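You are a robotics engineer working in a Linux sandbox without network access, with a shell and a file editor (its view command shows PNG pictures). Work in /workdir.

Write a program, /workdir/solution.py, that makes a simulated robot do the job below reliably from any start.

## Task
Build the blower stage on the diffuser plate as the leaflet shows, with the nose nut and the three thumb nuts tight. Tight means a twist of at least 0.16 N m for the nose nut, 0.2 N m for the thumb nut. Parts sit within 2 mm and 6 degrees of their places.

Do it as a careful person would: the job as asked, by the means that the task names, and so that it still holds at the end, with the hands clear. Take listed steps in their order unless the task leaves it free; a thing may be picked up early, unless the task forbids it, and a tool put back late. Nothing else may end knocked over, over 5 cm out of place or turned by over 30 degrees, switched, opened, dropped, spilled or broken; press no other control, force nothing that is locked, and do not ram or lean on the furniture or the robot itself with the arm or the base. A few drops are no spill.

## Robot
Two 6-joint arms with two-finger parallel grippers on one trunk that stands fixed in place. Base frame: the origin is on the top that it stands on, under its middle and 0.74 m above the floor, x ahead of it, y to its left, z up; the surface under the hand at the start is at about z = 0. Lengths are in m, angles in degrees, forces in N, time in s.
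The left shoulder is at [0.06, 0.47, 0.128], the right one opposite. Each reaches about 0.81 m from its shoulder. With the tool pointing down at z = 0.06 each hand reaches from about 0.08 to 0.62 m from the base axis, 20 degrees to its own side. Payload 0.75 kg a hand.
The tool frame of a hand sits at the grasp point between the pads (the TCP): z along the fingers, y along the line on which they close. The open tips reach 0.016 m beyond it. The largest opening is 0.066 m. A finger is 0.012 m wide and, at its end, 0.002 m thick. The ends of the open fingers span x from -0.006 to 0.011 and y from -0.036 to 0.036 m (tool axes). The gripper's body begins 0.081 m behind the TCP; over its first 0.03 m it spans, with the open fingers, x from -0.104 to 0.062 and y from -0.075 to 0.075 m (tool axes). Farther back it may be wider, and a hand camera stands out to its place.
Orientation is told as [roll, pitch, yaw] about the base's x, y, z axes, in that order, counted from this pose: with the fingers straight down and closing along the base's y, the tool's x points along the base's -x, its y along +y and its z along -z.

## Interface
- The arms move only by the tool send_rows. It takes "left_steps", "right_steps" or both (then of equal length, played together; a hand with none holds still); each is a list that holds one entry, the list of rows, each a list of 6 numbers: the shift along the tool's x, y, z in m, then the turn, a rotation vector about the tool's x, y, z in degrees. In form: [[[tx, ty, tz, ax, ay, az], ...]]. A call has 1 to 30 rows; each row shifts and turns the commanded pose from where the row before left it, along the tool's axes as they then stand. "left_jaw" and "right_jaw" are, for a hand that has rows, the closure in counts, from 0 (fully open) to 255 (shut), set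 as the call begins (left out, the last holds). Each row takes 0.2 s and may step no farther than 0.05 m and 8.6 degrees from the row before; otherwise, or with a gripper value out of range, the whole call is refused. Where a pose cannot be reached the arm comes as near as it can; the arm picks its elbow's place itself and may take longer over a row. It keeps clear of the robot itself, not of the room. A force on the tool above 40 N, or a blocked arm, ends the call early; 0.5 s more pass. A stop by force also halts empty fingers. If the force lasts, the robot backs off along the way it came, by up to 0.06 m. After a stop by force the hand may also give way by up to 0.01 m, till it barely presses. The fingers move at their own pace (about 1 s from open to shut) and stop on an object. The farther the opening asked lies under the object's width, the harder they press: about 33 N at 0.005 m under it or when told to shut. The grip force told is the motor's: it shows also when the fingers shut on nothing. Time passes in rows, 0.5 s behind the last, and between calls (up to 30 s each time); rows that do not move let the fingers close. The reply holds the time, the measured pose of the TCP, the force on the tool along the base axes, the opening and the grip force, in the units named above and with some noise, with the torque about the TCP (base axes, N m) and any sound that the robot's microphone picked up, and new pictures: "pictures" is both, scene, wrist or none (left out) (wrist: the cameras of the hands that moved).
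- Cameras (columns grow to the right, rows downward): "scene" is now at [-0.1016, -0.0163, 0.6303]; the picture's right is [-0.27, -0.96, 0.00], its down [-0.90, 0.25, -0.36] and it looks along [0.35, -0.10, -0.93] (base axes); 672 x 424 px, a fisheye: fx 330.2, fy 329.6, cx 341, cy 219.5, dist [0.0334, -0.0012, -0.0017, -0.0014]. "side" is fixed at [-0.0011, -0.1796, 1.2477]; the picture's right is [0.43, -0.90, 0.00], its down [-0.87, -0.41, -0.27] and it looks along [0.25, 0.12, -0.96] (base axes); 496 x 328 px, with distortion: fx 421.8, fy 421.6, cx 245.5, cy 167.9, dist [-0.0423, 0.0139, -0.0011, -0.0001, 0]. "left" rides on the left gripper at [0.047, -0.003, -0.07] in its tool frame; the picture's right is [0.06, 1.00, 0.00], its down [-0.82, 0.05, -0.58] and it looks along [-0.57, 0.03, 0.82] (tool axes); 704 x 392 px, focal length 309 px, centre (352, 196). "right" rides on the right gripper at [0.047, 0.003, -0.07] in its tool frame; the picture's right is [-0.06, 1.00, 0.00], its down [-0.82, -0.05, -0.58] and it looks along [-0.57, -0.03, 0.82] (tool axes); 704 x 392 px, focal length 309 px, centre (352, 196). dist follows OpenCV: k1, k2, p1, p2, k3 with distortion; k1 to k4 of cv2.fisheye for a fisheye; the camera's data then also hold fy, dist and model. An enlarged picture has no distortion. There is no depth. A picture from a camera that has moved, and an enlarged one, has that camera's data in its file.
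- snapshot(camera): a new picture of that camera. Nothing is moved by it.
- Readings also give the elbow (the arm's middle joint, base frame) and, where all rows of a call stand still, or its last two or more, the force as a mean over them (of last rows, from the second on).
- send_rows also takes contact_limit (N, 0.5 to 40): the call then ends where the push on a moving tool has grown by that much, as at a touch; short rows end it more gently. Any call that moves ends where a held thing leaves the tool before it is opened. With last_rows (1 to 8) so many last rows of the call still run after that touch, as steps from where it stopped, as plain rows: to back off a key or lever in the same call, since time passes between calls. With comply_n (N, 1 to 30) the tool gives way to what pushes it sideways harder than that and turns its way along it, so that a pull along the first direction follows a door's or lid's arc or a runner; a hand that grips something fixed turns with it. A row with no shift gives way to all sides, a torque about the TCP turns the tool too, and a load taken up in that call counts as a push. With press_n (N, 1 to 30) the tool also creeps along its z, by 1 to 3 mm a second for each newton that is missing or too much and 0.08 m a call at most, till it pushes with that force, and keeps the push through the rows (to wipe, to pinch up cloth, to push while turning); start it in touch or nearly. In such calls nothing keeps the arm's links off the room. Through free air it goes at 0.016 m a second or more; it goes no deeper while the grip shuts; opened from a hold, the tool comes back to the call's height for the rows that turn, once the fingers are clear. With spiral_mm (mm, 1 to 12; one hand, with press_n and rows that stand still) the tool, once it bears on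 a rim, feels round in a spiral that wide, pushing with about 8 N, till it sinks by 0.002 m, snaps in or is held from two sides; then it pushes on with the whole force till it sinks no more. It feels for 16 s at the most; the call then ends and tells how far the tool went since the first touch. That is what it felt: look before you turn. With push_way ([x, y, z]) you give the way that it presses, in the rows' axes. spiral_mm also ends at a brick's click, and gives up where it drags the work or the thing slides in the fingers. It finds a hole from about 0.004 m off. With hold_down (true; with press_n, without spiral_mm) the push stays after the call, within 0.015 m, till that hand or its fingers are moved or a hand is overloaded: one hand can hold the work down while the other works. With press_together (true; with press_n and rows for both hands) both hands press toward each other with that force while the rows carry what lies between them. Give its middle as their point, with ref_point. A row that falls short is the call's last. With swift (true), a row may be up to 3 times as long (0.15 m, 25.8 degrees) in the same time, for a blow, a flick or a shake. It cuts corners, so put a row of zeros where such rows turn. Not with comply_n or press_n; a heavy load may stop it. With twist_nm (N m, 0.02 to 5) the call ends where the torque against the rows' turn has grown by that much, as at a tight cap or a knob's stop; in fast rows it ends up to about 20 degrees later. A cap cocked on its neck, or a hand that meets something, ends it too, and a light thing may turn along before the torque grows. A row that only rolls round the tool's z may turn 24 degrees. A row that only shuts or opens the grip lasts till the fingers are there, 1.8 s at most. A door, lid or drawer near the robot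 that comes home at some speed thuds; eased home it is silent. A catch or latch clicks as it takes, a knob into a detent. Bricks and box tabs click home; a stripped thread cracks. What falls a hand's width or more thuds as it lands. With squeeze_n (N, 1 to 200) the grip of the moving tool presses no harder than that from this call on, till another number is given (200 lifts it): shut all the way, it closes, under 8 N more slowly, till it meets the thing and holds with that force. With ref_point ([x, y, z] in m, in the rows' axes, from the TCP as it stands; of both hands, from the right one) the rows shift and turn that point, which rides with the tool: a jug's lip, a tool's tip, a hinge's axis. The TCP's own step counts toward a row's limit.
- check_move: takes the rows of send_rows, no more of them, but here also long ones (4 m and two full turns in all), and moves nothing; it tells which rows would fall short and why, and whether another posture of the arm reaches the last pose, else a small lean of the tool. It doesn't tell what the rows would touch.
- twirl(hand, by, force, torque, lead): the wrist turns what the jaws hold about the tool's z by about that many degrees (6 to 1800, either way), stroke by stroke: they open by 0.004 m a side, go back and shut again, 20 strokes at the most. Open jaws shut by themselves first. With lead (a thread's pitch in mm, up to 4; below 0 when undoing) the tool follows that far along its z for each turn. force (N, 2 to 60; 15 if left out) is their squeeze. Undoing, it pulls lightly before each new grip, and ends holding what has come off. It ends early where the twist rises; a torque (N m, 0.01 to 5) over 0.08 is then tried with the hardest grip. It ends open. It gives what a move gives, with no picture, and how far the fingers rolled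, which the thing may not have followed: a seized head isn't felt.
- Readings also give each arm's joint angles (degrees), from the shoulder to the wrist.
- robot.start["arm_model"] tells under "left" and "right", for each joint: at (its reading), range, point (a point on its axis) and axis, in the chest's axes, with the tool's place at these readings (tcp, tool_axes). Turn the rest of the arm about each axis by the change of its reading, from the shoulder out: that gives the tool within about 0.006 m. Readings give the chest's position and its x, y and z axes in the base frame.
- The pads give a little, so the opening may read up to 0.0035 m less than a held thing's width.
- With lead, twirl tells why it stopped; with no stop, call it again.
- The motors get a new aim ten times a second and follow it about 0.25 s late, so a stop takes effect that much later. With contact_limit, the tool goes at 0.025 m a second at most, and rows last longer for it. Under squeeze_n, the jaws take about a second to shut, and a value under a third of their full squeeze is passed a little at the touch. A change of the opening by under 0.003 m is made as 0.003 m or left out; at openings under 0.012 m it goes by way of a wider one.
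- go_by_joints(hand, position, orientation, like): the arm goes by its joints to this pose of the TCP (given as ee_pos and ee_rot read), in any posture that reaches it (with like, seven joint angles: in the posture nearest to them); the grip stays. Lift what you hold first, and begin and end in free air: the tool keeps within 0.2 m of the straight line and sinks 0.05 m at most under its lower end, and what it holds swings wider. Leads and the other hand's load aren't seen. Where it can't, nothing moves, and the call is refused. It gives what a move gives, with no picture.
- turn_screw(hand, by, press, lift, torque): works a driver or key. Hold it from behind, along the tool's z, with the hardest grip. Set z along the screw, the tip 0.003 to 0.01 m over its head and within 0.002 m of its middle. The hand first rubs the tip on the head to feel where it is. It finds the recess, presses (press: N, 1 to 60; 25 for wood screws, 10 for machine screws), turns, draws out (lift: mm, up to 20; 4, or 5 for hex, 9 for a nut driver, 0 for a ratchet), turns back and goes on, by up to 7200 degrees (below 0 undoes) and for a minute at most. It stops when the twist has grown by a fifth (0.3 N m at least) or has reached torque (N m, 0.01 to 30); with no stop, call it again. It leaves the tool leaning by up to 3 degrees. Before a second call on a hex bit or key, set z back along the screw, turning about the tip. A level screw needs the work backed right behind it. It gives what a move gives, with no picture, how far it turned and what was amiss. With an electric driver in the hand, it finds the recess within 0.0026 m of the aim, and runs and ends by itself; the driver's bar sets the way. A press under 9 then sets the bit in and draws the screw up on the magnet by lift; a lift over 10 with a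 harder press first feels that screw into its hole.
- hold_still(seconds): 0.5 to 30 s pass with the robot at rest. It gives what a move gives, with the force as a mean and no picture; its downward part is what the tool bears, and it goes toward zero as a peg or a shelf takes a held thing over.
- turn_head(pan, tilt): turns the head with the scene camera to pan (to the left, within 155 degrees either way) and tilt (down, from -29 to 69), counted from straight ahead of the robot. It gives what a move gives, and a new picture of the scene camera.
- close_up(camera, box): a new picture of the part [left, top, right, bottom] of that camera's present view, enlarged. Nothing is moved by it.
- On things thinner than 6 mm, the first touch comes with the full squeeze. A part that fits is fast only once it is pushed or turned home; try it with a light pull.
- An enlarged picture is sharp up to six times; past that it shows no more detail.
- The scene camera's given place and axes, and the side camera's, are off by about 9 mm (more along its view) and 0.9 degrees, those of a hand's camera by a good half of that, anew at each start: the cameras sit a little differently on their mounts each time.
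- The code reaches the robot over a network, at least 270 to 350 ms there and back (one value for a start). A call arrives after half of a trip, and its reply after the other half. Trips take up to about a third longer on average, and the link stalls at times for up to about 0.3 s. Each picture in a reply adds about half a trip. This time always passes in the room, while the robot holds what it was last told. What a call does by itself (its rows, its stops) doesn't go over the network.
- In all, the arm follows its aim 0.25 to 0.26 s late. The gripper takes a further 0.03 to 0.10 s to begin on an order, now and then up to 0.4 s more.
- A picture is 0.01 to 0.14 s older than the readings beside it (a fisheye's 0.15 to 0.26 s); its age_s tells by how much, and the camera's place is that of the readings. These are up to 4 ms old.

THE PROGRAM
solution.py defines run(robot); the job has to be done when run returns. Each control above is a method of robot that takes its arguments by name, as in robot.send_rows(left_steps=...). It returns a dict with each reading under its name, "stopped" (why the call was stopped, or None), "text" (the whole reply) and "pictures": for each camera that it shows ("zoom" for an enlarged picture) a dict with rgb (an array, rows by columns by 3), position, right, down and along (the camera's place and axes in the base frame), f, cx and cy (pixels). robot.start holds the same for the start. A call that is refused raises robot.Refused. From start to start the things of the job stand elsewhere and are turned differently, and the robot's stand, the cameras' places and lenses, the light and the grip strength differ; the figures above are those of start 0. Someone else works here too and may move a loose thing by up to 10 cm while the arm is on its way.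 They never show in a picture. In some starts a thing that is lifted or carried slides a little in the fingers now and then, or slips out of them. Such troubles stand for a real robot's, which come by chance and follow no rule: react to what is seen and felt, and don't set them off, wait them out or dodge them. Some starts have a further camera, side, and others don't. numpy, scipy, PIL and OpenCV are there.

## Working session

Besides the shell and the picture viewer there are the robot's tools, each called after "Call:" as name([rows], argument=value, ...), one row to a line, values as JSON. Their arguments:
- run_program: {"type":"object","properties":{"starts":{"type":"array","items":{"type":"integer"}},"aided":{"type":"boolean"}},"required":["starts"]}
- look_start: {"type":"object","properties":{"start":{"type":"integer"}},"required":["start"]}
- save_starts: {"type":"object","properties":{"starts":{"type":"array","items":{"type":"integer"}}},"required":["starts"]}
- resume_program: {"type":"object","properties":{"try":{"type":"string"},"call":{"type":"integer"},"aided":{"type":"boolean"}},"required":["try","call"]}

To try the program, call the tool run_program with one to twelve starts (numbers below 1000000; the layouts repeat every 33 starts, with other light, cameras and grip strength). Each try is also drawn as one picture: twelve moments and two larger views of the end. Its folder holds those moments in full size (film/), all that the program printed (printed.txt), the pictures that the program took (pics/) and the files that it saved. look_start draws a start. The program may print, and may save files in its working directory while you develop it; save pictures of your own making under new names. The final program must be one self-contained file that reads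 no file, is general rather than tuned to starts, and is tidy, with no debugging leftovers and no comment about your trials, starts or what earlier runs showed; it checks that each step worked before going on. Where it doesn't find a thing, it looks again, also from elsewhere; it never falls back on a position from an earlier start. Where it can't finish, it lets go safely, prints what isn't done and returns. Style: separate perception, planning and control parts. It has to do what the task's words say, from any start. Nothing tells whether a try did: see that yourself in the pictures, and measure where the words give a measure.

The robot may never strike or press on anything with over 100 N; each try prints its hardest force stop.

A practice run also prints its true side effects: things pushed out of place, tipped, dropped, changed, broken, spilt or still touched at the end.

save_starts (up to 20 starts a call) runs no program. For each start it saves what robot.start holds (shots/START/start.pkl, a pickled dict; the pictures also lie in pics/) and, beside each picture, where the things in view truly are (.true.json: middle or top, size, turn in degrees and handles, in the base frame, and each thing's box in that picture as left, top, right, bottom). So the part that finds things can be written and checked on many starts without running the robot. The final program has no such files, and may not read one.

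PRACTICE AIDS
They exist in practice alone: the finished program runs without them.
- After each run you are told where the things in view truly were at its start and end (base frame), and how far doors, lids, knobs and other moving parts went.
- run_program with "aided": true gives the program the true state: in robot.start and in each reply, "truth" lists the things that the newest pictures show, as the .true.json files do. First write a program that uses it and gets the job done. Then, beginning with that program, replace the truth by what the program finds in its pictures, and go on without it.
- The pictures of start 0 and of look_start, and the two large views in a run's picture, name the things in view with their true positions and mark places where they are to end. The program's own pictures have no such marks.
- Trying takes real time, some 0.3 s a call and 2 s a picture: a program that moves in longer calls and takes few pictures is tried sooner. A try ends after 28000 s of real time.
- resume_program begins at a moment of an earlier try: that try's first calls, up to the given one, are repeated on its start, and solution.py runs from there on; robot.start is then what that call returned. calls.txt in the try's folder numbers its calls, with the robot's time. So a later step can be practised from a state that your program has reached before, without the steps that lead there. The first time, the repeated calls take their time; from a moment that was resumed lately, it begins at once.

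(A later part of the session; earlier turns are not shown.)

```bash
cd /workdir; ls; wc -l src/*.py; cat build.sh
```

```text
__pycache__
bak
build.sh
dev
mont.py
pics
runs
shots
solution.py
src
start0
v
   137 src/a_base.py
   254 src/b_parts.py
   131 src/c_kin.py
   293 src/d_see.py
   263 src/e_map.py
   103 src/f_stray.py
   441 src/g_plan.py
   256 src/h_ctrl.py
   581 src/j_job.py
  2459 total
#!/bin/bash
# ./build.sh [dev files...]  -> solution.py
cd /workdir; cat src/*.py "$@" > solution.py; python3 -m py_compile solution.py
```

```bash
cd /workdir; cat src/a_base.py src/b_parts.py src/c_kin.py
```

```text
"""Builds the blower stage on the diffuser plate."""
import functools
import itertools
import math

import cv2
import numpy as np
from scipy.ndimage import gaussian_filter1d, label
from scipy.optimize import least_squares
from scipy.spatial import ConvexHull
from scipy.spatial.transform import Rotation

MM = 1e-3
DEG = math.pi / 180
UP = np.array([0.0, 0.0, 1.0])


class Trouble(Exception):
    """A step did not work. The place, if there is one, is where a part was lost sight of."""

    def __init__(self, message, place=None):
        super().__init__(message)
        self.place = place


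# ======================================================================================
# Geometry. Poses are 4 x 4 matrices; lengths are in m and angles in radians.
# ======================================================================================

def rot(vector):
    return cv2.Rodrigues(np.asarray(vector, float))[0]


def rotvec(matrix):
    return Rotation.from_matrix(matrix).as_rotvec()


def rot_x(angle):
    c, s = math.cos(angle), math.sin(angle)
    return np.array([[1, 0, 0], [0, c, -s], [0, s, c]])


def rot_y(angle):
    c, s = math.cos(angle), math.sin(angle)
    return np.array([[c, 0, s], [0, 1, 0], [-s, 0, c]])


def rot_z(angle):
    c, s = math.cos(angle), math.sin(angle)
    return np.array([[c, -s, 0], [s, c, 0], [0, 0, 1]])


def pose(rotation=None, position=(0, 0, 0)):
    matrix = np.eye(4)
    if rotation is not None:
        matrix[:3, :3] = rotation
    matrix[:3, 3] = position
    return matrix


def inverse(frame):
    return pose(frame[:3, :3].T, -frame[:3, :3].T @ frame[:3, 3])


def transform(frame, points):
    return np.asarray(points, float) @ frame[:3, :3].T + frame[:3, 3]


def nudged(frame, step):
    """The frame after a shift step[:3] and a turn step[3:], both in its own axes."""
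    return frame @ pose(rot(step[3:]), step[:3])


def step_between(first, second):
    """The step that nudges the first frame into the second."""
    change = inverse(first) @ second
    return np.r_[change[:3, 3], rotvec(change[:3, :3])]


def shifted(frame, shift):
    return pose(frame[:3, :3], frame[:3, 3] + shift)


def raised(frame, height):
    return shifted(frame, UP * height)


def heading(angle):
    return np.array([math.cos(angle), math.sin(angle), 0.0])


def yaw_of(frame):
    return math.atan2(frame[1, 0], frame[0, 0])


def tilt_of(frame):
    return math.acos(np.clip(frame[2, 2], -1, 1))


def is_upright(frame):
    return tilt_of(frame) < 45 * DEG


def is_lying(frame):
    return 45 * DEG <= tilt_of(frame) < 135 * DEG


def wrap(angle, period=2 * math.pi):
    return (angle + period / 2) % period - period / 2


def unit(vectors):
    return vectors / np.maximum(np.linalg.norm(vectors, axis=-1, keepdims=True), 1e-12)


def circle(radius, height, count):
    angles = np.arange(count) * 2 * math.pi / count
    return np.c_[radius * np.cos(angles), radius * np.sin(angles), np.full(count, height)]


def drum(radius, height):
    """The corners of an upright cylinder."""
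    return np.vstack([circle(radius, 0, 24), circle(radius, height, 24)])


def box(xs, ys, zs):
    """The corners of a box, which is given in mm."""
    return np.array([[x, y, z] for x in xs for y in ys for z in zs]) * MM


FINGERS_DOWN = np.diag([-1.0, 1.0, -1.0])


def tool_down(position, yaw, lean=0.0):
    """A tool pose with the fingers down, leant about their closing line."""
    return pose(rot_z(yaw) @ FINGERS_DOWN @ rot_y(lean), position)


def border(corners, spacing, margin=1.2 * MM):
    """Points along a closed polygon, and the way that it runs at each."""
    return joined([line(a, b, spacing, margin) for a, b in zip(corners, np.roll(corners, -1, 0))])


def line(first, second, spacing, margin):
    length = np.linalg.norm(second - first)
    margin = min(margin, length / 3)
    steps = np.linspace(margin, length - margin, max(2, round(length / spacing)))
    return first + unit(second - first) * steps[:, None], np.tile(unit(second - first), (len(steps), 1))


def ring(radius, height, count):
    """Points along a level circle, anticlockwise, and the way that it runs at each."""
    points = circle(radius, height, count)
    return points, unit(np.cross(UP, points))


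def joined(lines):
    return tuple(np.vstack(column) for column in zip(*lines))


def wedge(length, thin, thick, height=0.0):
    """The corners of a wedge, anticlockwise; its thick end points along x."""
    return np.array([[length / 2, -thick / 2, height], [length / 2, thick / 2, height],
                     [-length / 2, thin / 2, height], [-length / 2, -thin / 2, height]])


# ======================================================================================
# The things. The plate's frame is the world: its origin is on the bench under the shaft,
# and its x points to a stud. A part's origin is the middle of its underside.
# ======================================================================================

class Turned:
    """A part that is round about its z. Its profile is given as (radius, height) in mm."""

    CELL = 0.1 * MM

    def __init__(self, profile, rims, tiers=()):
        self.profile = np.array(profile, float) * MM
        self.radius, self.height = self.profile.max(0)
        self.lines = [ring(r, z, int(np.clip(r / (0.3 * MM), 24, 96))) for r, z in self.profile[list(rims)]]
        self.hull = np.vstack([circle(r, z, 20) for r, z in self.profile])
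        self.hull = self.hull[ConvexHull(self.hull).vertices]
        self.tiers = [drum(r * MM, z * MM) for r, z in tiers] or [self.hull]
        self.pieces = [self.hull]
        section = np.zeros((round(self.height / self.CELL) + 5, round(self.radius / self.CELL) + 3), np.uint8)
        cv2.fillPoly(section, [np.round((self.profile / self.CELL + [0, 2]) * 16).astype(np.int32)], 1, shift=4)
        self.section = cv2.erode(section, np.ones((3, 3), np.uint8))

    def edges(self, eye):
        """The rims and the outline that are seen from a point: their points and their ways."""
        lines = list(self.lines)
        distance, bearing = math.hypot(eye[0], eye[1]), math.atan2(eye[1], eye[0])
        for (r0, z0), (r1, z1) in zip(self.profile, self.profile[1:]):
            if z1 - z0 > 1.9 * MM:
                cosine = (r0 + (r1 - r0) * (eye[2] - z0) / (z1 - z0)) / max(distance, MM)
                for side in (-1, 1) if abs(cosine) < 1 else ():
                    way = heading(bearing + side * math.acos(cosine))
                    lines.append(line(way * r0 + UP * z0, way * r1 + UP * z1, 1.5 * MM, 0.8 * MM))
        points, ways = joined(lines)
        rays = points[:, None] + unit(eye - points)[:, None] * np.geomspace(0.4 * MM, 80 * MM, 30)[:, None]
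        rows = np.clip(rays[..., 2] / self.CELL + 2.5, 0, self.section.shape[0] - 1).astype(int)
        columns = np.clip(np.hypot(rays[..., 0], rays[..., 1]) / self.CELL + 0.5,
                          0, self.section.shape[1] - 1).astype(int)
        seen = ~self.section[rows, columns].any(1)
        return points[seen], ways[seen]


def sleeve(bore, radius, height):
    return Turned([(bore, 1), (bore + 1, 0), (radius - 1, 0), (radius, 1), (radius, height - 1),
                   (radius - 1, height), (bore + 1, height), (bore, height - 1)], [0, 2, 3, 4, 5, 6, 7])


class Impeller(Turned):
    """A disc with a hub. Its blades count toward its outline only."""

    def __init__(self):
        super().__init__([(4.3, 0), (40, 0), (40, 4), (20, 8), (10, 22), (9, 32), (9, 45), (8, 46), (4.3, 46)],
                         [2, 6, 7, 8], [(41, 32), (9, 46)])
        self.pieces = [np.vstack([self.hull, circle(39 * MM, 14 * MM, 20), circle(22 * MM, 32 * MM, 20)])]


class Shroud(Turned):
    """A disc with a neck, and three lugs for the studs."""

    def __init__(self):
        super().__init__([(40, 0), (80, 0), (80, 5.9), (38, 5.9), (27, 18), (27, 45), (26, 46), (24.2, 46),
                          (24, 18)], [2, 5, 7], [(80, 6), (38, 18), (27, 46)])
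        top = 5.9 * MM
        points, ways = self.lines[0]
        between = abs(wrap(np.arctan2(points[:, 1], points[:, 0]), 120 * DEG)) > 13 * DEG
        self.lines[0] = points[between], ways[between]
        points, ways = ring(12.1 * MM, top, 24)
        outer = points[:, 0] > 4 * MM
        lug = joined([ring(3.2 * MM, top, 12), (points[outer], ways[outer])]
                     + [line(np.array([3.8, 11.5 * side, 5.9]) * MM, np.array([-14, 15.5 * side, 5.9]) * MM,
                             2.5 * MM, 2 * MM) for side in (-1, 1)])
        for stud in STUDS:
            seat = pose(rot_z(math.atan2(stud[1], stud[0])), stud)
            self.lines.append((transform(seat, lug[0]), lug[1] @ seat[:3, :3].T))
            body = np.vstack([drum(12.1 * MM, top), drum(15.5 * MM, top) - [16 * MM, 0, 0]])
            self.tiers.append(transform(seat, body))
        self.pieces = self.tiers[:1] + self.tiers[2:]
        self.hull = np.vstack(self.tiers[3:] + [self.hull])
        self.hull = self.hull[ConvexHull(self.hull).vertices]
        self.radius = STUD_CIRCLE + 12.1 * MM


class Vane:
    """A wedge with chamfered top and bottom edges. Of one that is sunk in its pocket, only the upper part shows."""

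    def __init__(self, sunk=False):
        self.radius, self.height = 20 * MM, 21 * MM
        inner, outer = np.array([36.3, 2.35, 10]) * MM, np.array([38, 4, 12]) * MM
        rings = [wedge(*outer, POCKET_DEPTH)] if sunk else [wedge(*inner), wedge(*outer, 1.25 * MM)]
        rings += [wedge(*outer, 19.75 * MM), wedge(*inner, 21 * MM)]
        self.lines = joined([border(corners, 1.8 * MM) for corners in rings]
                            + [line(a, b, 1.8 * MM, 1.2 * MM) for a, b in zip(rings[-3], rings[-2])])
        self.hull = np.vstack(rings)
        self.tiers = self.pieces = [self.hull]
        self.faces = ConvexHull(self.hull).equations

    def edges(self, eye):
        points, ways = self.lines
        ahead = points + unit(eye - points) * 0.5 * MM
        seen = (ahead @ self.faces[:, :3].T + self.faces[:, 3]).max(1) > 0
        return points[seen], ways[seen]


class Lump:
    """The rough shape of a part that has come to rest in no known way."""

    def __init__(self, cloud):
        self.cloud, self.hull = cloud, cloud[ConvexHull(cloud, qhull_options="QJ").vertices]
        self.tiers = self.pieces = [self.hull]
        self.radius, self.height = np.linalg.norm(cloud[:, :2], axis=1).max(), cloud[:, 2].max()


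class Kind:
    """A kind of part.

    Its width and the fingertips' height (in mm) tell where it is held. Its seats are where it belongs, its
    entries the heights at which it has to be in line on the way down, its attitudes the ways that it can rest.
    A nut's thread is its pitch and the twist at which it is tight; its travel is how far it screws down.
    Showing is what is seen of a part in its seat.
    """

    def __init__(self, name, shape, colour, width, tips, seats, entries, tipped=(), thread=None, showing=None):
        self.name, self.shape, self.colour, self.thread = name, shape, colour, thread
        self.width, self.tips = width * MM, tips * MM
        self.seats, self.entries, self.showing = seats, entries, showing or shape
        self.travel, self.rough = THREAD_TURNS * thread[0] if thread else 0.0, isinstance(shape, Lump)
        self.attitudes = [pose(turn, -UP * (shape.hull @ turn[2]).min()) for turn in (np.eye(3), *tipped)]

    def at_rest(self, frame):
        """Where a part comes to rest if it is let go at a pose: it tips about its lowest point."""
        up = max((frame[:3, :3] @ attitude[2, :3] for attitude in self.attitudes), key=lambda way: way[2])
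        if is_lying(frame) and isinstance(self.shape, Turned):
            up = unit(UP - frame[:3, 2] * frame[2, 2])
        corners = transform(frame, self.shape.hull)
        foot = corners[corners[:, 2].argmin()]
        axis = np.cross(up, UP)
        frame = pose(rot(unit(axis) * math.asin(np.linalg.norm(axis))), foot) @ pose(None, -foot) @ frame
        return raised(frame, -transform(frame, self.shape.hull)[:, 2].min())


PLATE_TOP = 50 * MM
PLATE_RADIUS = 106 * MM
BORE_RADIUS, BORE_FLOOR = 42.85 * MM, 32 * MM
FLANGE_TOP, SHAFT_TOP, STUD_TOP = 35.5 * MM, 102.4 * MM, 89.5 * MM
POCKET_CORNERS = wedge(38.8 * MM, 4.72 * MM, 12.89 * MM)
POCKET_DEPTH = 6 * MM
POCKETS = [pose(rot_z((55.05 + 40 * k) * DEG), 60.4 * MM * heading((40 * k - 2.3) * DEG) + UP * PLATE_TOP)
           for k in range(9)]
STUD_CIRCLE = 94.05 * MM
STUDS = [STUD_CIRCLE * heading(120 * DEG * k) for k in range(3)]

COLLAR_TOP, HUB_TOP, SPACER_TOP, LUG_TOP = 45.7 * MM, 91.8 * MM, 66 * MM, 72 * MM
ON_ITS_SIDE, UPSIDE_DOWN = rot_y(90 * DEG), rot_y(180 * DEG)
THREAD_TURNS = 6


def on_shaft(height):
    return [pose(None, UP * height)]


def on_studs(height):
    return [pose(None, stud + UP * height) for stud in STUDS]


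VANE = Kind("diffuser vane", Vane(), "brass", 38, 10, [raised(pocket, -POCKET_DEPTH) for pocket in POCKETS],
            [PLATE_TOP], [rot_x(90 * DEG) @ rot_z(6 * DEG)], showing=Vane(sunk=True))
COLLAR = Kind("shaft collar", sleeve(4.33, 11, 10), "grey", 22, 3, on_shaft(FLANGE_TOP), [SHAFT_TOP], [ON_ITS_SIDE])
SEAL = Kind("labyrinth seal", sleeve(12.33, 20.5, 12), "orange", 41, 4, on_shaft(BORE_FLOOR),
            [COLLAR_TOP, FLANGE_TOP], [ON_ITS_SIDE])
IMPELLER = Kind("impeller", Impeller(), "grey", 18, 36, on_shaft(COLLAR_TOP), [SHAFT_TOP])
NOSE_NUT = Kind("nose nut", Turned([(4.2, 1), (5.2, 0), (10, 0), (11.35, 1.1), (11.35, 12), (10.8, 13.2), (10, 16.5),
                                    (8.2, 20), (5.3, 23.5), (2.7, 25.5), (0, 26.3), (0, 13), (4.2, 13)], range(5)),
                "red", 22, 3, on_shaft(HUB_TOP), [SHAFT_TOP], [ON_ITS_SIDE], (1.25 * MM, 0.16))
SPACER = Kind("spacer sleeve", sleeve(3.35, 8, 16), "grey", 16, 5, on_studs(PLATE_TOP), [STUD_TOP], [ON_ITS_SIDE])
SHROUD = Kind("inlet shroud", Shroud(), "blue", 54, 28, on_shaft(SPACER_TOP), [STUD_TOP])
THUMB_NUT = Kind("thumb nut", Turned([(3.3, 0), (8, 0), (8, 5), (13, 5), (13, 14), (12, 15), (4.35, 15), (3.3, 14)],
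                                     [0, 1, 3, 4, 5, 6, 7]), "grey", 26, 5, on_studs(LUG_TOP), [STUD_TOP],
                 [ON_ITS_SIDE, UPSIDE_DOWN], (1.0 * MM, 0.2))
KINDS = [VANE, COLLAR, SEAL, IMPELLER, NOSE_NUT, SPACER, SHROUD, THUMB_NUT]

PINS = [drum(4 * MM, SHAFT_TOP), drum(12 * MM, FLANGE_TOP)] + [drum(3 * MM, STUD_TOP) + stud for stud in STUDS]
PLATE_BODIES = ([box((-105, 105), (-105, 105), (0, 18)), drum(BORE_RADIUS, BORE_FLOOR), *PINS]
                + [np.array([radius * heading(angle + side * 7.5 * DEG) + UP * height for side in (-1, 0, 1)
                             for radius in (BORE_RADIUS, PLATE_RADIUS) for height in (0, PLATE_TOP)])
                   for angle in np.arange(0, 360, 15) * DEG])
LEAFLET_WIDTH = 430 * MM
LEAFLET_SLABS = [box((0.575 * z - 3, 310 - 0.575 * z), (-222, 222), (z, z + 10)) for z in range(0, 270, 10)]

# The robot's feet and its mast, as upright cylinders in its base frame: x, y, radius and height.
ROBOT_POSTS = np.array([(0.06, side, *size) for side in (-0.47, 0.47) for size in ((0.104, 0.01), (0.066, 0.15))]
                       + [(0.007, 0, 0.05, 0.01), (0.007, 0, 0.03, 0.06)]
                       + [(0.007 - 0.17 * z, 0, 0.022, z + 0.05) for z in np.arange(0.05, 0.6, 0.05)])

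# The gripper, in the tool frame. A finger's y counts outward from its tip's inner face.
FULL_OPENING = 66 * MM
TIPS = np.array([3.8, 0, 15.5]) * MM
FINGER_BLADE = np.array([[x, y, z] for z, xs, ys in ((16, (-1.5, 9.8), (0, 2.2)), (-42, (-18, 21), (3.5, 22)))
                         for x in xs for y in ys]) * MM
FINGER_ROOT = np.array([[x, y, z] for x in (-20, 22) for y in (4, 58) for z in (-39, -60)]) * MM


def fingers(tool, opening):
    """The convex pieces of the two fingers."""
    return [transform(tool, (piece + [0, opening / 2, 0]) * [1, side, 1])
            for piece in (FINGER_BLADE, FINGER_ROOT) for side in (-1, 1)]


def block(xs, ys, zs, spacing=18):
    """Points on the faces of a box, which is given in mm."""
    axes = [np.linspace(*span, 2 + int((span[1] - span[0]) / spacing)) for span in (xs, ys, zs)]
    grid = np.stack(np.meshgrid(*axes), -1).reshape(-1, 3)
    return grid[((grid == grid.min(0)) | (grid == grid.max(0))).any(1)] * MM


@functools.lru_cache(None)
def finger_cloud(opening):
    """Points on the fingers, close enough together that no stud passes between them."""
    tip, knee = FINGER_BLADE[:4], FINGER_BLADE[4:]
    finger = np.vstack([border((tip + (knee - tip) * share)[[0, 1, 3, 2]], 5 * MM, 0)[0]
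                        for share in np.linspace(0, 1, 9) ** 1.5] + [block((-20, 22), (4, 46), (-50, -42), 9)])
    return np.vstack([(finger + [0, opening / 2, 0]) * [1, side, 1] for side in (-1, 1)])


HAND_CLOUD = np.vstack([block((-104, 62), (-75, 75), (-111, -81)), block((30, 70), (-24, 24), (-100, -62)),
                        block((-45, 45), (-45, 45), (-230, -125))])
HAND_CAMERA = {"rgb": np.zeros((392, 704, 3), np.float32), "f": 309, "cx": 352, "cy": 196}

# ======================================================================================
# Kinematics: the arms as they are read, and as the hand cameras show them to be.
# ======================================================================================

UPPER_ARM = np.array([0.05955, 0.0, 0.3])
FOREARM = 0.3
HAND = 0.1998
ELBOW_CRANK = math.atan2(UPPER_ARM[0], UPPER_ARM[2])
JOINT_LOW = np.radians([-175, -100, 14, -170, -100, -172])
JOINT_HIGH = np.radians([175, 68, 170, 170, 122, 172])


def arm_frames(joints):
    """The elbow, the wrist and the tool pose, seen from the shoulder."""
    axes = rot_z(joints[0]) @ rot_y(joints[1])
    elbow = axes @ UPPER_ARM
    axes = axes @ rot_y(joints[2])
    wrist = elbow + axes[:, 2] * FOREARM
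    axes = axes @ rot_z(joints[3]) @ rot_y(joints[4]) @ rot_z(joints[5])
    return elbow, wrist, pose(axes, wrist + axes[:, 2] * HAND)


def forward(joints):
    return arm_frames(joints)[2]


def shoulder_and_elbow(reach, height):
    """The two joint angles that bring the wrist to this reach and height, or None."""
    upper = np.linalg.norm(UPPER_ARM)
    cosine = (reach ** 2 + height ** 2 - upper ** 2 - FOREARM ** 2) / (2 * upper * FOREARM)
    if abs(cosine) > 1:
        return None
    bend = math.acos(cosine)
    inner = math.atan2(FOREARM * math.sin(bend), upper + FOREARM * math.cos(bend))
    return math.atan2(reach, height) - inner - ELBOW_CRANK, bend + ELBOW_CRANK


def backward(tool):
    """The joints for a tool pose seen from the shoulder, or None."""
    wrist = tool[:3, 3] - tool[:3, 2] * HAND
    pair = shoulder_and_elbow(math.hypot(wrist[0], wrist[1]), wrist[2])
    if pair is None:
        return None
    waist = math.atan2(wrist[1], wrist[0])
    rest = (rot_z(waist) @ rot_y(sum(pair))).T @ tool[:3, :3]
    return np.array([waist, *pair, math.atan2(rest[1, 2], rest[0, 2]),
                     math.acos(np.clip(rest[2, 2], -1, 1)), math.atan2(rest[2, 1], -rest[2, 0])])


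def blend(first, second, share):
    """Joints between two postures, such that the wrist keeps its level and the tool its lean."""
    joints = first + (second - first) * share
    wrist_a, wrist_b = arm_frames(first)[1], arm_frames(second)[1]
    ends = np.array([[math.hypot(w[0], w[1]), w[2]] for w in (wrist_a, wrist_b)])
    pair = shoulder_and_elbow(*(ends[0] + (ends[1] - ends[0]) * share))
    if pair is not None:
        joints[4] += joints[1] + joints[2] - sum(pair)
        joints[1:3] = pair
    return joints


def camera_mount(side):
    """Where a hand's camera is meant to sit in the tool frame."""
    sign = 1 if side == "right" else -1
    along = unit(np.array([-0.574, -0.035 * sign, 0.818]))
    right = unit(np.array([-0.060 * sign, 0.998, 0.001 * sign]))
    down = unit(np.cross(along, right))
    return pose(np.c_[np.cross(down, along), down, along], [0.0473, 0.0028 * sign, -0.0702])


class ArmModel:
    """Maps an arm's joint readings to true poses in the plate's frame.

    The unknowns are the joints' offsets, their sag, the shoulder's pose and the camera's seat.
    They are fitted to the camera poses that pictures of the plate give.
    """

    SPREAD = np.r_[np.radians([1.5, 1.5, 1.5, 4, 4, 4]), np.radians([0.3, 0.3, 0.3]),
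                   [0.015] * 3, np.radians([0.7, 0.7, 1.5]), [0.004] * 3, np.radians([0.5] * 3)]
    FLOOR = np.r_[[0.15 * MM] * 3, [0.04 * DEG] * 3]

    def __init__(self, side, shoulder):
        self.rough_base, self.rough_mount = shoulder, camera_mount(side)
        self.sightings = []
        self._adopt(np.zeros(len(self.SPREAD)))

    def _adopt(self, unknowns):
        self.unknowns = unknowns
        values = unknowns * self.SPREAD
        self.offsets, self.sag = values[:6], values[6:9]
        self.base = nudged(self.rough_base, values[9:15])
        self.mount = nudged(self.rough_mount, values[15:21])

    def _error(self, joints):
        upper, fore = math.sin(joints[1] + ELBOW_CRANK), math.sin(joints[1] + joints[2])
        hand = math.sin(joints[1] + joints[2] + joints[4])
        return self.offsets + np.array([0, self.sag[0] * (upper + 0.6 * fore), self.sag[1] * fore,
                                        0, self.sag[2] * hand, 0])

    def tool(self, joints):
        return self.base @ forward(joints + self._error(joints))

    def camera(self, joints):
        return self.tool(joints) @ self.mount

    def links(self, joints):
        """The true places of the shoulder, the elbow and the wrist."""
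        elbow, wrist, _ = arm_frames(joints + self._error(joints))
        return transform(self.base, [np.zeros(3), elbow, wrist])

    def joints(self, tool):
        """The readings at which the tool truly has this pose, or None if it is out of reach."""
        true = backward(inverse(self.base) @ tool)
        if true is None:
            return None
        joints = true - self._error(true - self._error(true))
        return joints if np.all((joints > JOINT_LOW) & (joints < JOINT_HIGH)) else None

    def learn(self, joints, camera, covariance):
        """Takes in one camera pose, seen at these joint readings, and fits the unknowns anew."""
        weight = np.linalg.cholesky(np.linalg.inv(covariance + np.diag(self.FLOOR ** 2))).T
        self.sightings.append((joints, camera, weight))

        def misfit(unknowns):
            self._adopt(unknowns)
            return np.concatenate([unknowns] + [w @ step_between(seen, self.camera(q))
                                                for q, seen, w in self.sightings])

        self._adopt(least_squares(misfit, self.unknowns, loss="soft_l1", f_scale=3, max_nfev=8).x)
```

```bash
cd /workdir; cat src/d_see.py
```

```text
# ======================================================================================
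# Perception: pictures, and models laid over their edges.
# ======================================================================================

class View:
    """A picture together with the pose of its camera."""

    def __init__(self, picture, camera):
        self.rgb = np.ascontiguousarray(picture["rgb"], np.float32)
        self.camera = camera
        self.focal = np.array([picture["f"], picture.get("fy", picture["f"])])
        self.centre = np.array([picture["cx"], picture["cy"]]) - 0.5
        self.fisheye = picture["dist"] if picture.get("model") == "fisheye" else None
        self.size = np.array(self.rgb.shape[1::-1])
        self._tensors = {}

    def tones(self):
        return 16 * np.sqrt(self.rgb)

    @property
    def eye(self):
        return self.camera[:3, 3]

    def project(self, points):
        local = (np.asarray(points, float) - self.eye) @ self.camera[:3, :3]
        if self.fisheye is None:
            flat = local[..., :2] / np.maximum(local[..., 2:], 1e-3)
        else:
            angle = np.arctan2(np.linalg.norm(local[..., :2], axis=-1), local[..., 2])
            bent = angle * (1 + sum(k * angle ** (2 * i + 2) for i, k in enumerate(self.fisheye)))
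            flat = unit(local[..., :2]) * bent[..., None]
        return flat * self.focal + self.centre

    def ground(self, pixels, height):
        """Where the rays of these pixels meet a level plane. Not for a fisheye."""
        flat = (np.asarray(pixels, float) - self.centre) / self.focal
        rays = np.concatenate([flat, np.ones_like(flat[..., :1])], -1) @ self.camera[:3, :3].T
        return self.eye + rays * (height - self.eye[2]) / np.minimum(rays[..., 2:], -1e-3)

    def shows(self, pixels, margin=2):
        return np.all((pixels >= margin) & (pixels <= self.size - 1 - margin), axis=-1)

    def sample(self, image, pixels):
        pixels = pixels.astype(np.float32)
        return cv2.remap(image, pixels[..., 0], pixels[..., 1], cv2.INTER_LINEAR)

    def falls_in(self, mask, points):
        """Which of these points show within a mask."""
        pixels = np.clip(np.round(self.project(points)) + 1, 0, self.size + 1).astype(int)
        return np.pad(mask, 1)[pixels[..., 1], pixels[..., 0]] > 0

    def pixels_per_mm(self, point):
        local = (point - self.eye) @ self.camera[:3, :3]
        return self.focal[0] * MM / max(local[2], 0.02)

    def contrast(self, blur):
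        """The products xx, xy and yy of the picture's slopes, summed over its colours."""
        blur = round(blur * 2) / 2
        if blur not in self._tensors:
            smooth = cv2.GaussianBlur(self.tones, (0, 0), blur)
            x, y = cv2.Sobel(smooth, -1, 1, 0) * blur / 8, cv2.Sobel(smooth, -1, 0, 1) * blur / 8
            self._tensors[blur] = np.dstack([(x * x).sum(2), (x * y).sum(2), (y * y).sum(2)])
        return self._tensors[blur]

    def covered(self, bodies, margin=0.0, slack=0.0):
        """A mask of the pixels that these convex clouds hide, with a margin in pixels and a slack in m."""
        mask = np.zeros(self.rgb.shape[:2], np.uint8)
        for body in bodies:
            depths = (body - self.eye) @ self.camera[:3, 2] - 0.012
            ahead, behind = depths > 0, depths <= 0
            if not ahead.any():
                continue
            shares = depths[ahead, None] / (depths[ahead, None] - depths[behind])
            cut = body[ahead, None] + (body[behind] - body[ahead, None]) * shares[..., None]
            hull = cv2.convexHull(np.round(self.project(np.vstack([body[ahead], *cut]))).astype(np.int32))
            rim = margin + slack * self.focal[0] / max(depths.mean(), 0.1)
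            cv2.fillConvexPoly(mask, hull, 1)
            cv2.polylines(mask, [hull], True, 1, max(1, round(2 * rim)))
        return mask


def told_camera(picture):
    """A camera's pose in the base frame, as the robot tells it."""
    u, _, v = np.linalg.svd(np.c_[picture["right"], picture["down"], picture["along"]])
    return pose(u @ v, picture["position"])


def plate_outline():
    """The edges of the plate's bright top, which lies to the right of the way that each runs."""
    rim, ways = ring(PLATE_RADIUS, PLATE_TOP, 150)
    return joined([border(transform(pocket, POCKET_CORNERS), 2.5 * MM) for pocket in POCKETS]
                  + [ring(BORE_RADIUS, PLATE_TOP, 80), (rim, -ways)])


def profiles(view, image, points, ways, reach, hidden):
    """Cuts through the image across model edges, from their left to their right as seen from above.

    Gives the pixels of the points, the cuts' directions, the steps along them, the image's slope
    at each step, and which cuts are in free view.
    """
    pixels = view.project(points)
    along = unit(view.project(points + ways * 0.1 * MM) - pixels)
    across = np.c_[-along[:, 1], along[:, 0]]
    steps = np.arange(-reach - 3, reach + 3.1, 0.5)
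    cuts = pixels[:, None] + across[:, None] * steps[None, :, None]
    values = sum(view.sample(image, cuts + along[:, None] * side) for side in (-1, 0, 1)) / 3
    free = view.shows(cuts[:, 0]) & view.shows(cuts[:, -1])
    if hidden is not None:
        free &= view.sample(hidden, pixels[None])[0] == 0
    return pixels, across, steps, 2 * gaussian_filter1d(values, 1.6, axis=1, order=1), free


def peaks_of(strength, steps, reach):
    middle = strength[:, 1:-1]
    peaks = (middle >= strength[:, :-2]) & (middle > strength[:, 2:]) & (abs(steps[1:-1]) <= reach)
    return np.pad(peaks, ((0, 0), (1, 1)))


def peak_place(strength, steps, index):
    index = np.clip(index, 1, len(steps) - 2)
    before, top, after = (strength[np.arange(len(index)), index + k] for k in (-1, 0, 1))
    return steps[index] + 0.25 * np.clip((before - after) / np.minimum(before - 2 * top + after, -1e-6), -1, 1)


def solve_edges(misfit, unknowns, spread, scale):
    """Robust Gauss-Newton steps under a prior about zero. Gives the unknowns and their covariance."""
    prior = np.diag(1 / spread ** 2)
    for _ in range(3):
        errors = misfit(unknowns)
        slopes = np.stack([(misfit(unknowns + step) - errors) / 1e-5 for step in np.eye(len(spread)) * 1e-5], 1)
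        weights = 1 / (1 + (errors / scale) ** 2) ** 2 / (2.5 * scale) ** 2
        covariance = np.linalg.inv(slopes.T @ (slopes * weights[:, None]) + prior)
        unknowns = unknowns - covariance @ (slopes.T @ (weights * errors) + prior @ unknowns)
    return unknowns, covariance


def fit_camera(view, doubt, blockers=()):
    """Corrects a view's camera pose by the plate's edges, which may lie up to doubt pixels off.

    Gives the covariance of the pose, or None if the plate is not made out.
    """
    points, ways = plate_outline()
    grey = view.rgb.mean(2)
    hidden = view.covered(blockers, 3)
    start, unknowns = view.camera, np.zeros(7)
    spread = np.r_[[20 * MM] * 3, [3 * DEG] * 3, 0.5]
    for reach in [r for r in (16, 11, 7, 4.5) if r <= doubt] + [3, 2, 2]:
        pixels, across, steps, slope, free = profiles(view, grey, points, ways, reach, hidden)
        peaks = peaks_of(slope, steps, reach) & (slope > np.maximum(4, 0.4 * slope.max(1))[:, None])
        found = free & peaks.any(1)
        if found.sum() < 60:
            view.camera = start
            return None
        last = len(steps) - 1 - np.argmax(peaks[:, ::-1], 1)
        edges = pixels + across * peak_place(slope, steps, last)[:, None]

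        def misfit(values):
            view.camera = nudged(start, values[:6])
            return ((view.project(points[found]) - edges[found]) * across[found]).sum(1) - values[6]

        unknowns, covariance = solve_edges(misfit, unknowns, spread, max(0.35, reach / 4))
        errors = misfit(unknowns)
    if (abs(errors) < 0.6).sum() < max(60, 0.45 * free.sum()):
        view.camera = start
        return None
    return covariance[:6, :6]


def search_plate(view, middle, half_width, turn):
    """Looks for the pattern of pockets near a point, and turned up to an angle. Gives the plate's pose."""
    count = round(half_width / MM) + 100
    offsets = np.arange(-count, count + 1) * MM
    grid = np.stack(np.broadcast_arrays(middle[0] + offsets[None], middle[1] + offsets[:, None], PLATE_TOP), -1)
    pixels = view.project(grid)
    valid = view.shows(pixels).astype(np.float32)
    bright = np.clip((view.sample(view.rgb.mean(2), pixels) - 110) / 50, -1, 1) * valid
    bright -= valid * cv2.blur(bright, (25, 25)) / np.maximum(cv2.blur(valid, (25, 25)), 0.1)
    best = None
    for yaw in np.arange(-turn, turn + 1e-6, 2 * DEG):
        pattern = np.ones((201, 201), np.float32)
        for pocket in POCKETS:
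            outline = transform(pose(rot_z(yaw)) @ pocket, POCKET_CORNERS)[:, :2] / MM + 100
            cv2.fillPoly(pattern, [np.round(outline * 16).astype(np.int32)], -1, shift=4)
        cv2.circle(pattern, (100, 100), round(BORE_RADIUS / MM), -1, -1)
        scores = cv2.matchTemplate(bright, pattern - cv2.blur(pattern, (25, 25)), cv2.TM_CCORR)
        _, score, _, (column, row) = cv2.minMaxLoc(scores)
        if best is None or score > best[0]:
            best = score, pose(rot_z(yaw), grid[row + 100, column + 100] * [1, 1, 0])
    return best[1]


def free_edges(view, shape, frame, hidden):
    """The edges of a shape that the view should show: their points and ways, in the shape's frame."""
    points, ways = shape.edges(transform(inverse(frame), view.eye))
    pixels = view.project(transform(frame, points))
    free = view.shows(pixels, 5)
    if hidden is not None:
        free &= view.sample(hidden, pixels[None])[0] == 0
    return points[free], ways[free]


def slide_over(view, shape, frame, axes, span, hidden):
    """Slides a shape along two axes to where its edges lie best on the picture's. Gives a score and the pose."""
    points, ways = free_edges(view, shape, frame, hidden)
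    if len(points) < 25:
        return 0.0, frame
    points, ways = transform(frame, points), ways @ frame[:3, :3].T
    pixels = view.project(points)
    along = unit(view.project(points + ways * 0.1 * MM) - pixels)
    scale = view.pixels_per_mm(frame[:3, 3])
    step = max(0.35 * MM, 1.2 * MM / scale, span / 14)
    shifts = np.stack(np.meshgrid(*[np.arange(-round(span / step), round(span / step) + 1) * step] * 2), -1)
    shifts = shifts.reshape(-1, 2)
    slopes = np.stack([(view.project(points + axis * MM) - pixels) / MM for axis in axes])
    tensor = view.sample(view.contrast(max(1.0, 0.45 * step / MM * scale)), pixels + np.tensordot(shifts, slopes, 1))
    x, y = along.T
    across = np.sqrt(np.maximum(tensor[..., 0] * y * y - 2 * tensor[..., 1] * x * y + tensor[..., 2] * x * x, 0))
    aside = np.sqrt(np.maximum(tensor[..., 0] + tensor[..., 2] - across ** 2, 0))
    clean = np.maximum(across - 1.5 * aside, 0)
    scores = (clean / (clean + 5)).mean(1)
    return scores.max(), shifted(frame, shifts[scores.argmax()] @ np.array(axes))


class Fit:
    """A shape laid over a picture: its pose, and the share of its edges that were found."""

    def __init__(self, frame, share=0.0):
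        self.frame, self.share = frame, share


def fit_shape(view, shape, frame, pivot, spread, hidden, expected=None):
    """Draws a shape onto the picture's edges.

    It may shift along and turn about the pivot's axes; spread tells how far from the expected pose.
    """
    expected = frame if expected is None else expected
    arm = inverse(pivot) @ expected
    unknowns = step_between(pivot, frame @ inverse(arm))
    scale = view.pixels_per_mm(frame[:3, 3])
    tight = max(1.5, 0.22 * scale)
    for reach in (max(3.0, 0.9 * scale), max(2.5, 0.5 * scale), max(2.0, 0.35 * scale), tight):
        points, ways = free_edges(view, shape, frame, hidden)
        if len(points) < 25:
            return Fit(frame)
        pixels, across, steps, slope, free = profiles(view, view.tones, transform(frame, points),
                                                      ways @ frame[:3, :3].T, reach, None)
        strength = np.linalg.norm(slope, axis=2)
        peaks = peaks_of(strength, steps, reach) & (strength > 3)
        found = free & peaks.any(1)
        if found.sum() < 15:
            return Fit(frame)
        best = np.argmax(peaks * np.sqrt(strength) * np.exp(-0.5 * (steps / (0.6 * reach)) ** 2), 1)
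        edges = pixels + across * peak_place(strength, steps, best)[:, None]

        def misfit(values):
            seen = view.project(transform(nudged(pivot, values) @ arm, points[found]))
            return ((seen - edges[found]) * across[found]).sum(1)

        unknowns = solve_edges(misfit, unknowns, np.asarray(spread), reach / 3)[0]
        frame = nudged(pivot, unknowns) @ arm
    return Fit(frame, (abs(misfit(unknowns)) < 0.5 * tight).sum() / len(points))


def swivelled(shape, frame, angle):
    """A shape's pose after a turn about the vertical through its middle."""
    middle = transform(frame, UP * shape.height / 2)
    return pose(rot_z(angle), middle) @ pose(None, -middle) @ frame


def refit_resting(view, shape, frame, hidden, span=4 * MM, turn=0.0):
    """Fits a shape that rests near a known pose, turned about the vertical by an angle at most."""
    tries = [slide_over(view, shape, swivelled(shape, frame, angle), np.eye(3)[:2], span, hidden)
             for angle in np.linspace(-turn, turn, 1 + 2 * math.ceil(turn / (60 * MM / shape.radius * DEG)))]
    spread = [5 * MM, 5 * MM, 0.7 * MM, 0.3 * DEG, 0.3 * DEG, 10 * DEG]
    fits = [fit_shape(view, shape, start, pose(None, start[:3, 3]), spread, hidden)
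            for _, start in sorted(tries, key=lambda entry: -entry[0])[:2]]
    return max(fits, key=lambda fit: fit.share)


def fit_held(view, kind, tool, opening, expected):
    """Fits the part between the fingers. It may have slid along them, or swung about their closing line."""
    hidden = view.covered(fingers(tool, opening), 0.6 * view.pixels_per_mm(tool[:3, 3]))
    pivot = nudged(tool, np.r_[TIPS, 0, 0, 0])
    arm = inverse(pivot) @ expected
    spread = [4 * MM, 0.7 * MM, 4 * MM, 1.5 * DEG, 8 * DEG, 2 * DEG]
    tries = [slide_over(view, kind.shape, pivot @ pose(rot_y(swing * DEG)) @ arm, tool[:3, [0, 2]].T, 5 * MM, hidden)
             for swing in (0, -3, 3, -7, 7, -12, 12, -18, 18)]
    starts = [expected] + [start for _, start in sorted(tries, key=lambda entry: -entry[0])[:3]]
    return max((fit_shape(view, kind.shape, start, pivot, spread, hidden, expected) for start in starts),
               key=lambda fit: fit.share)
```

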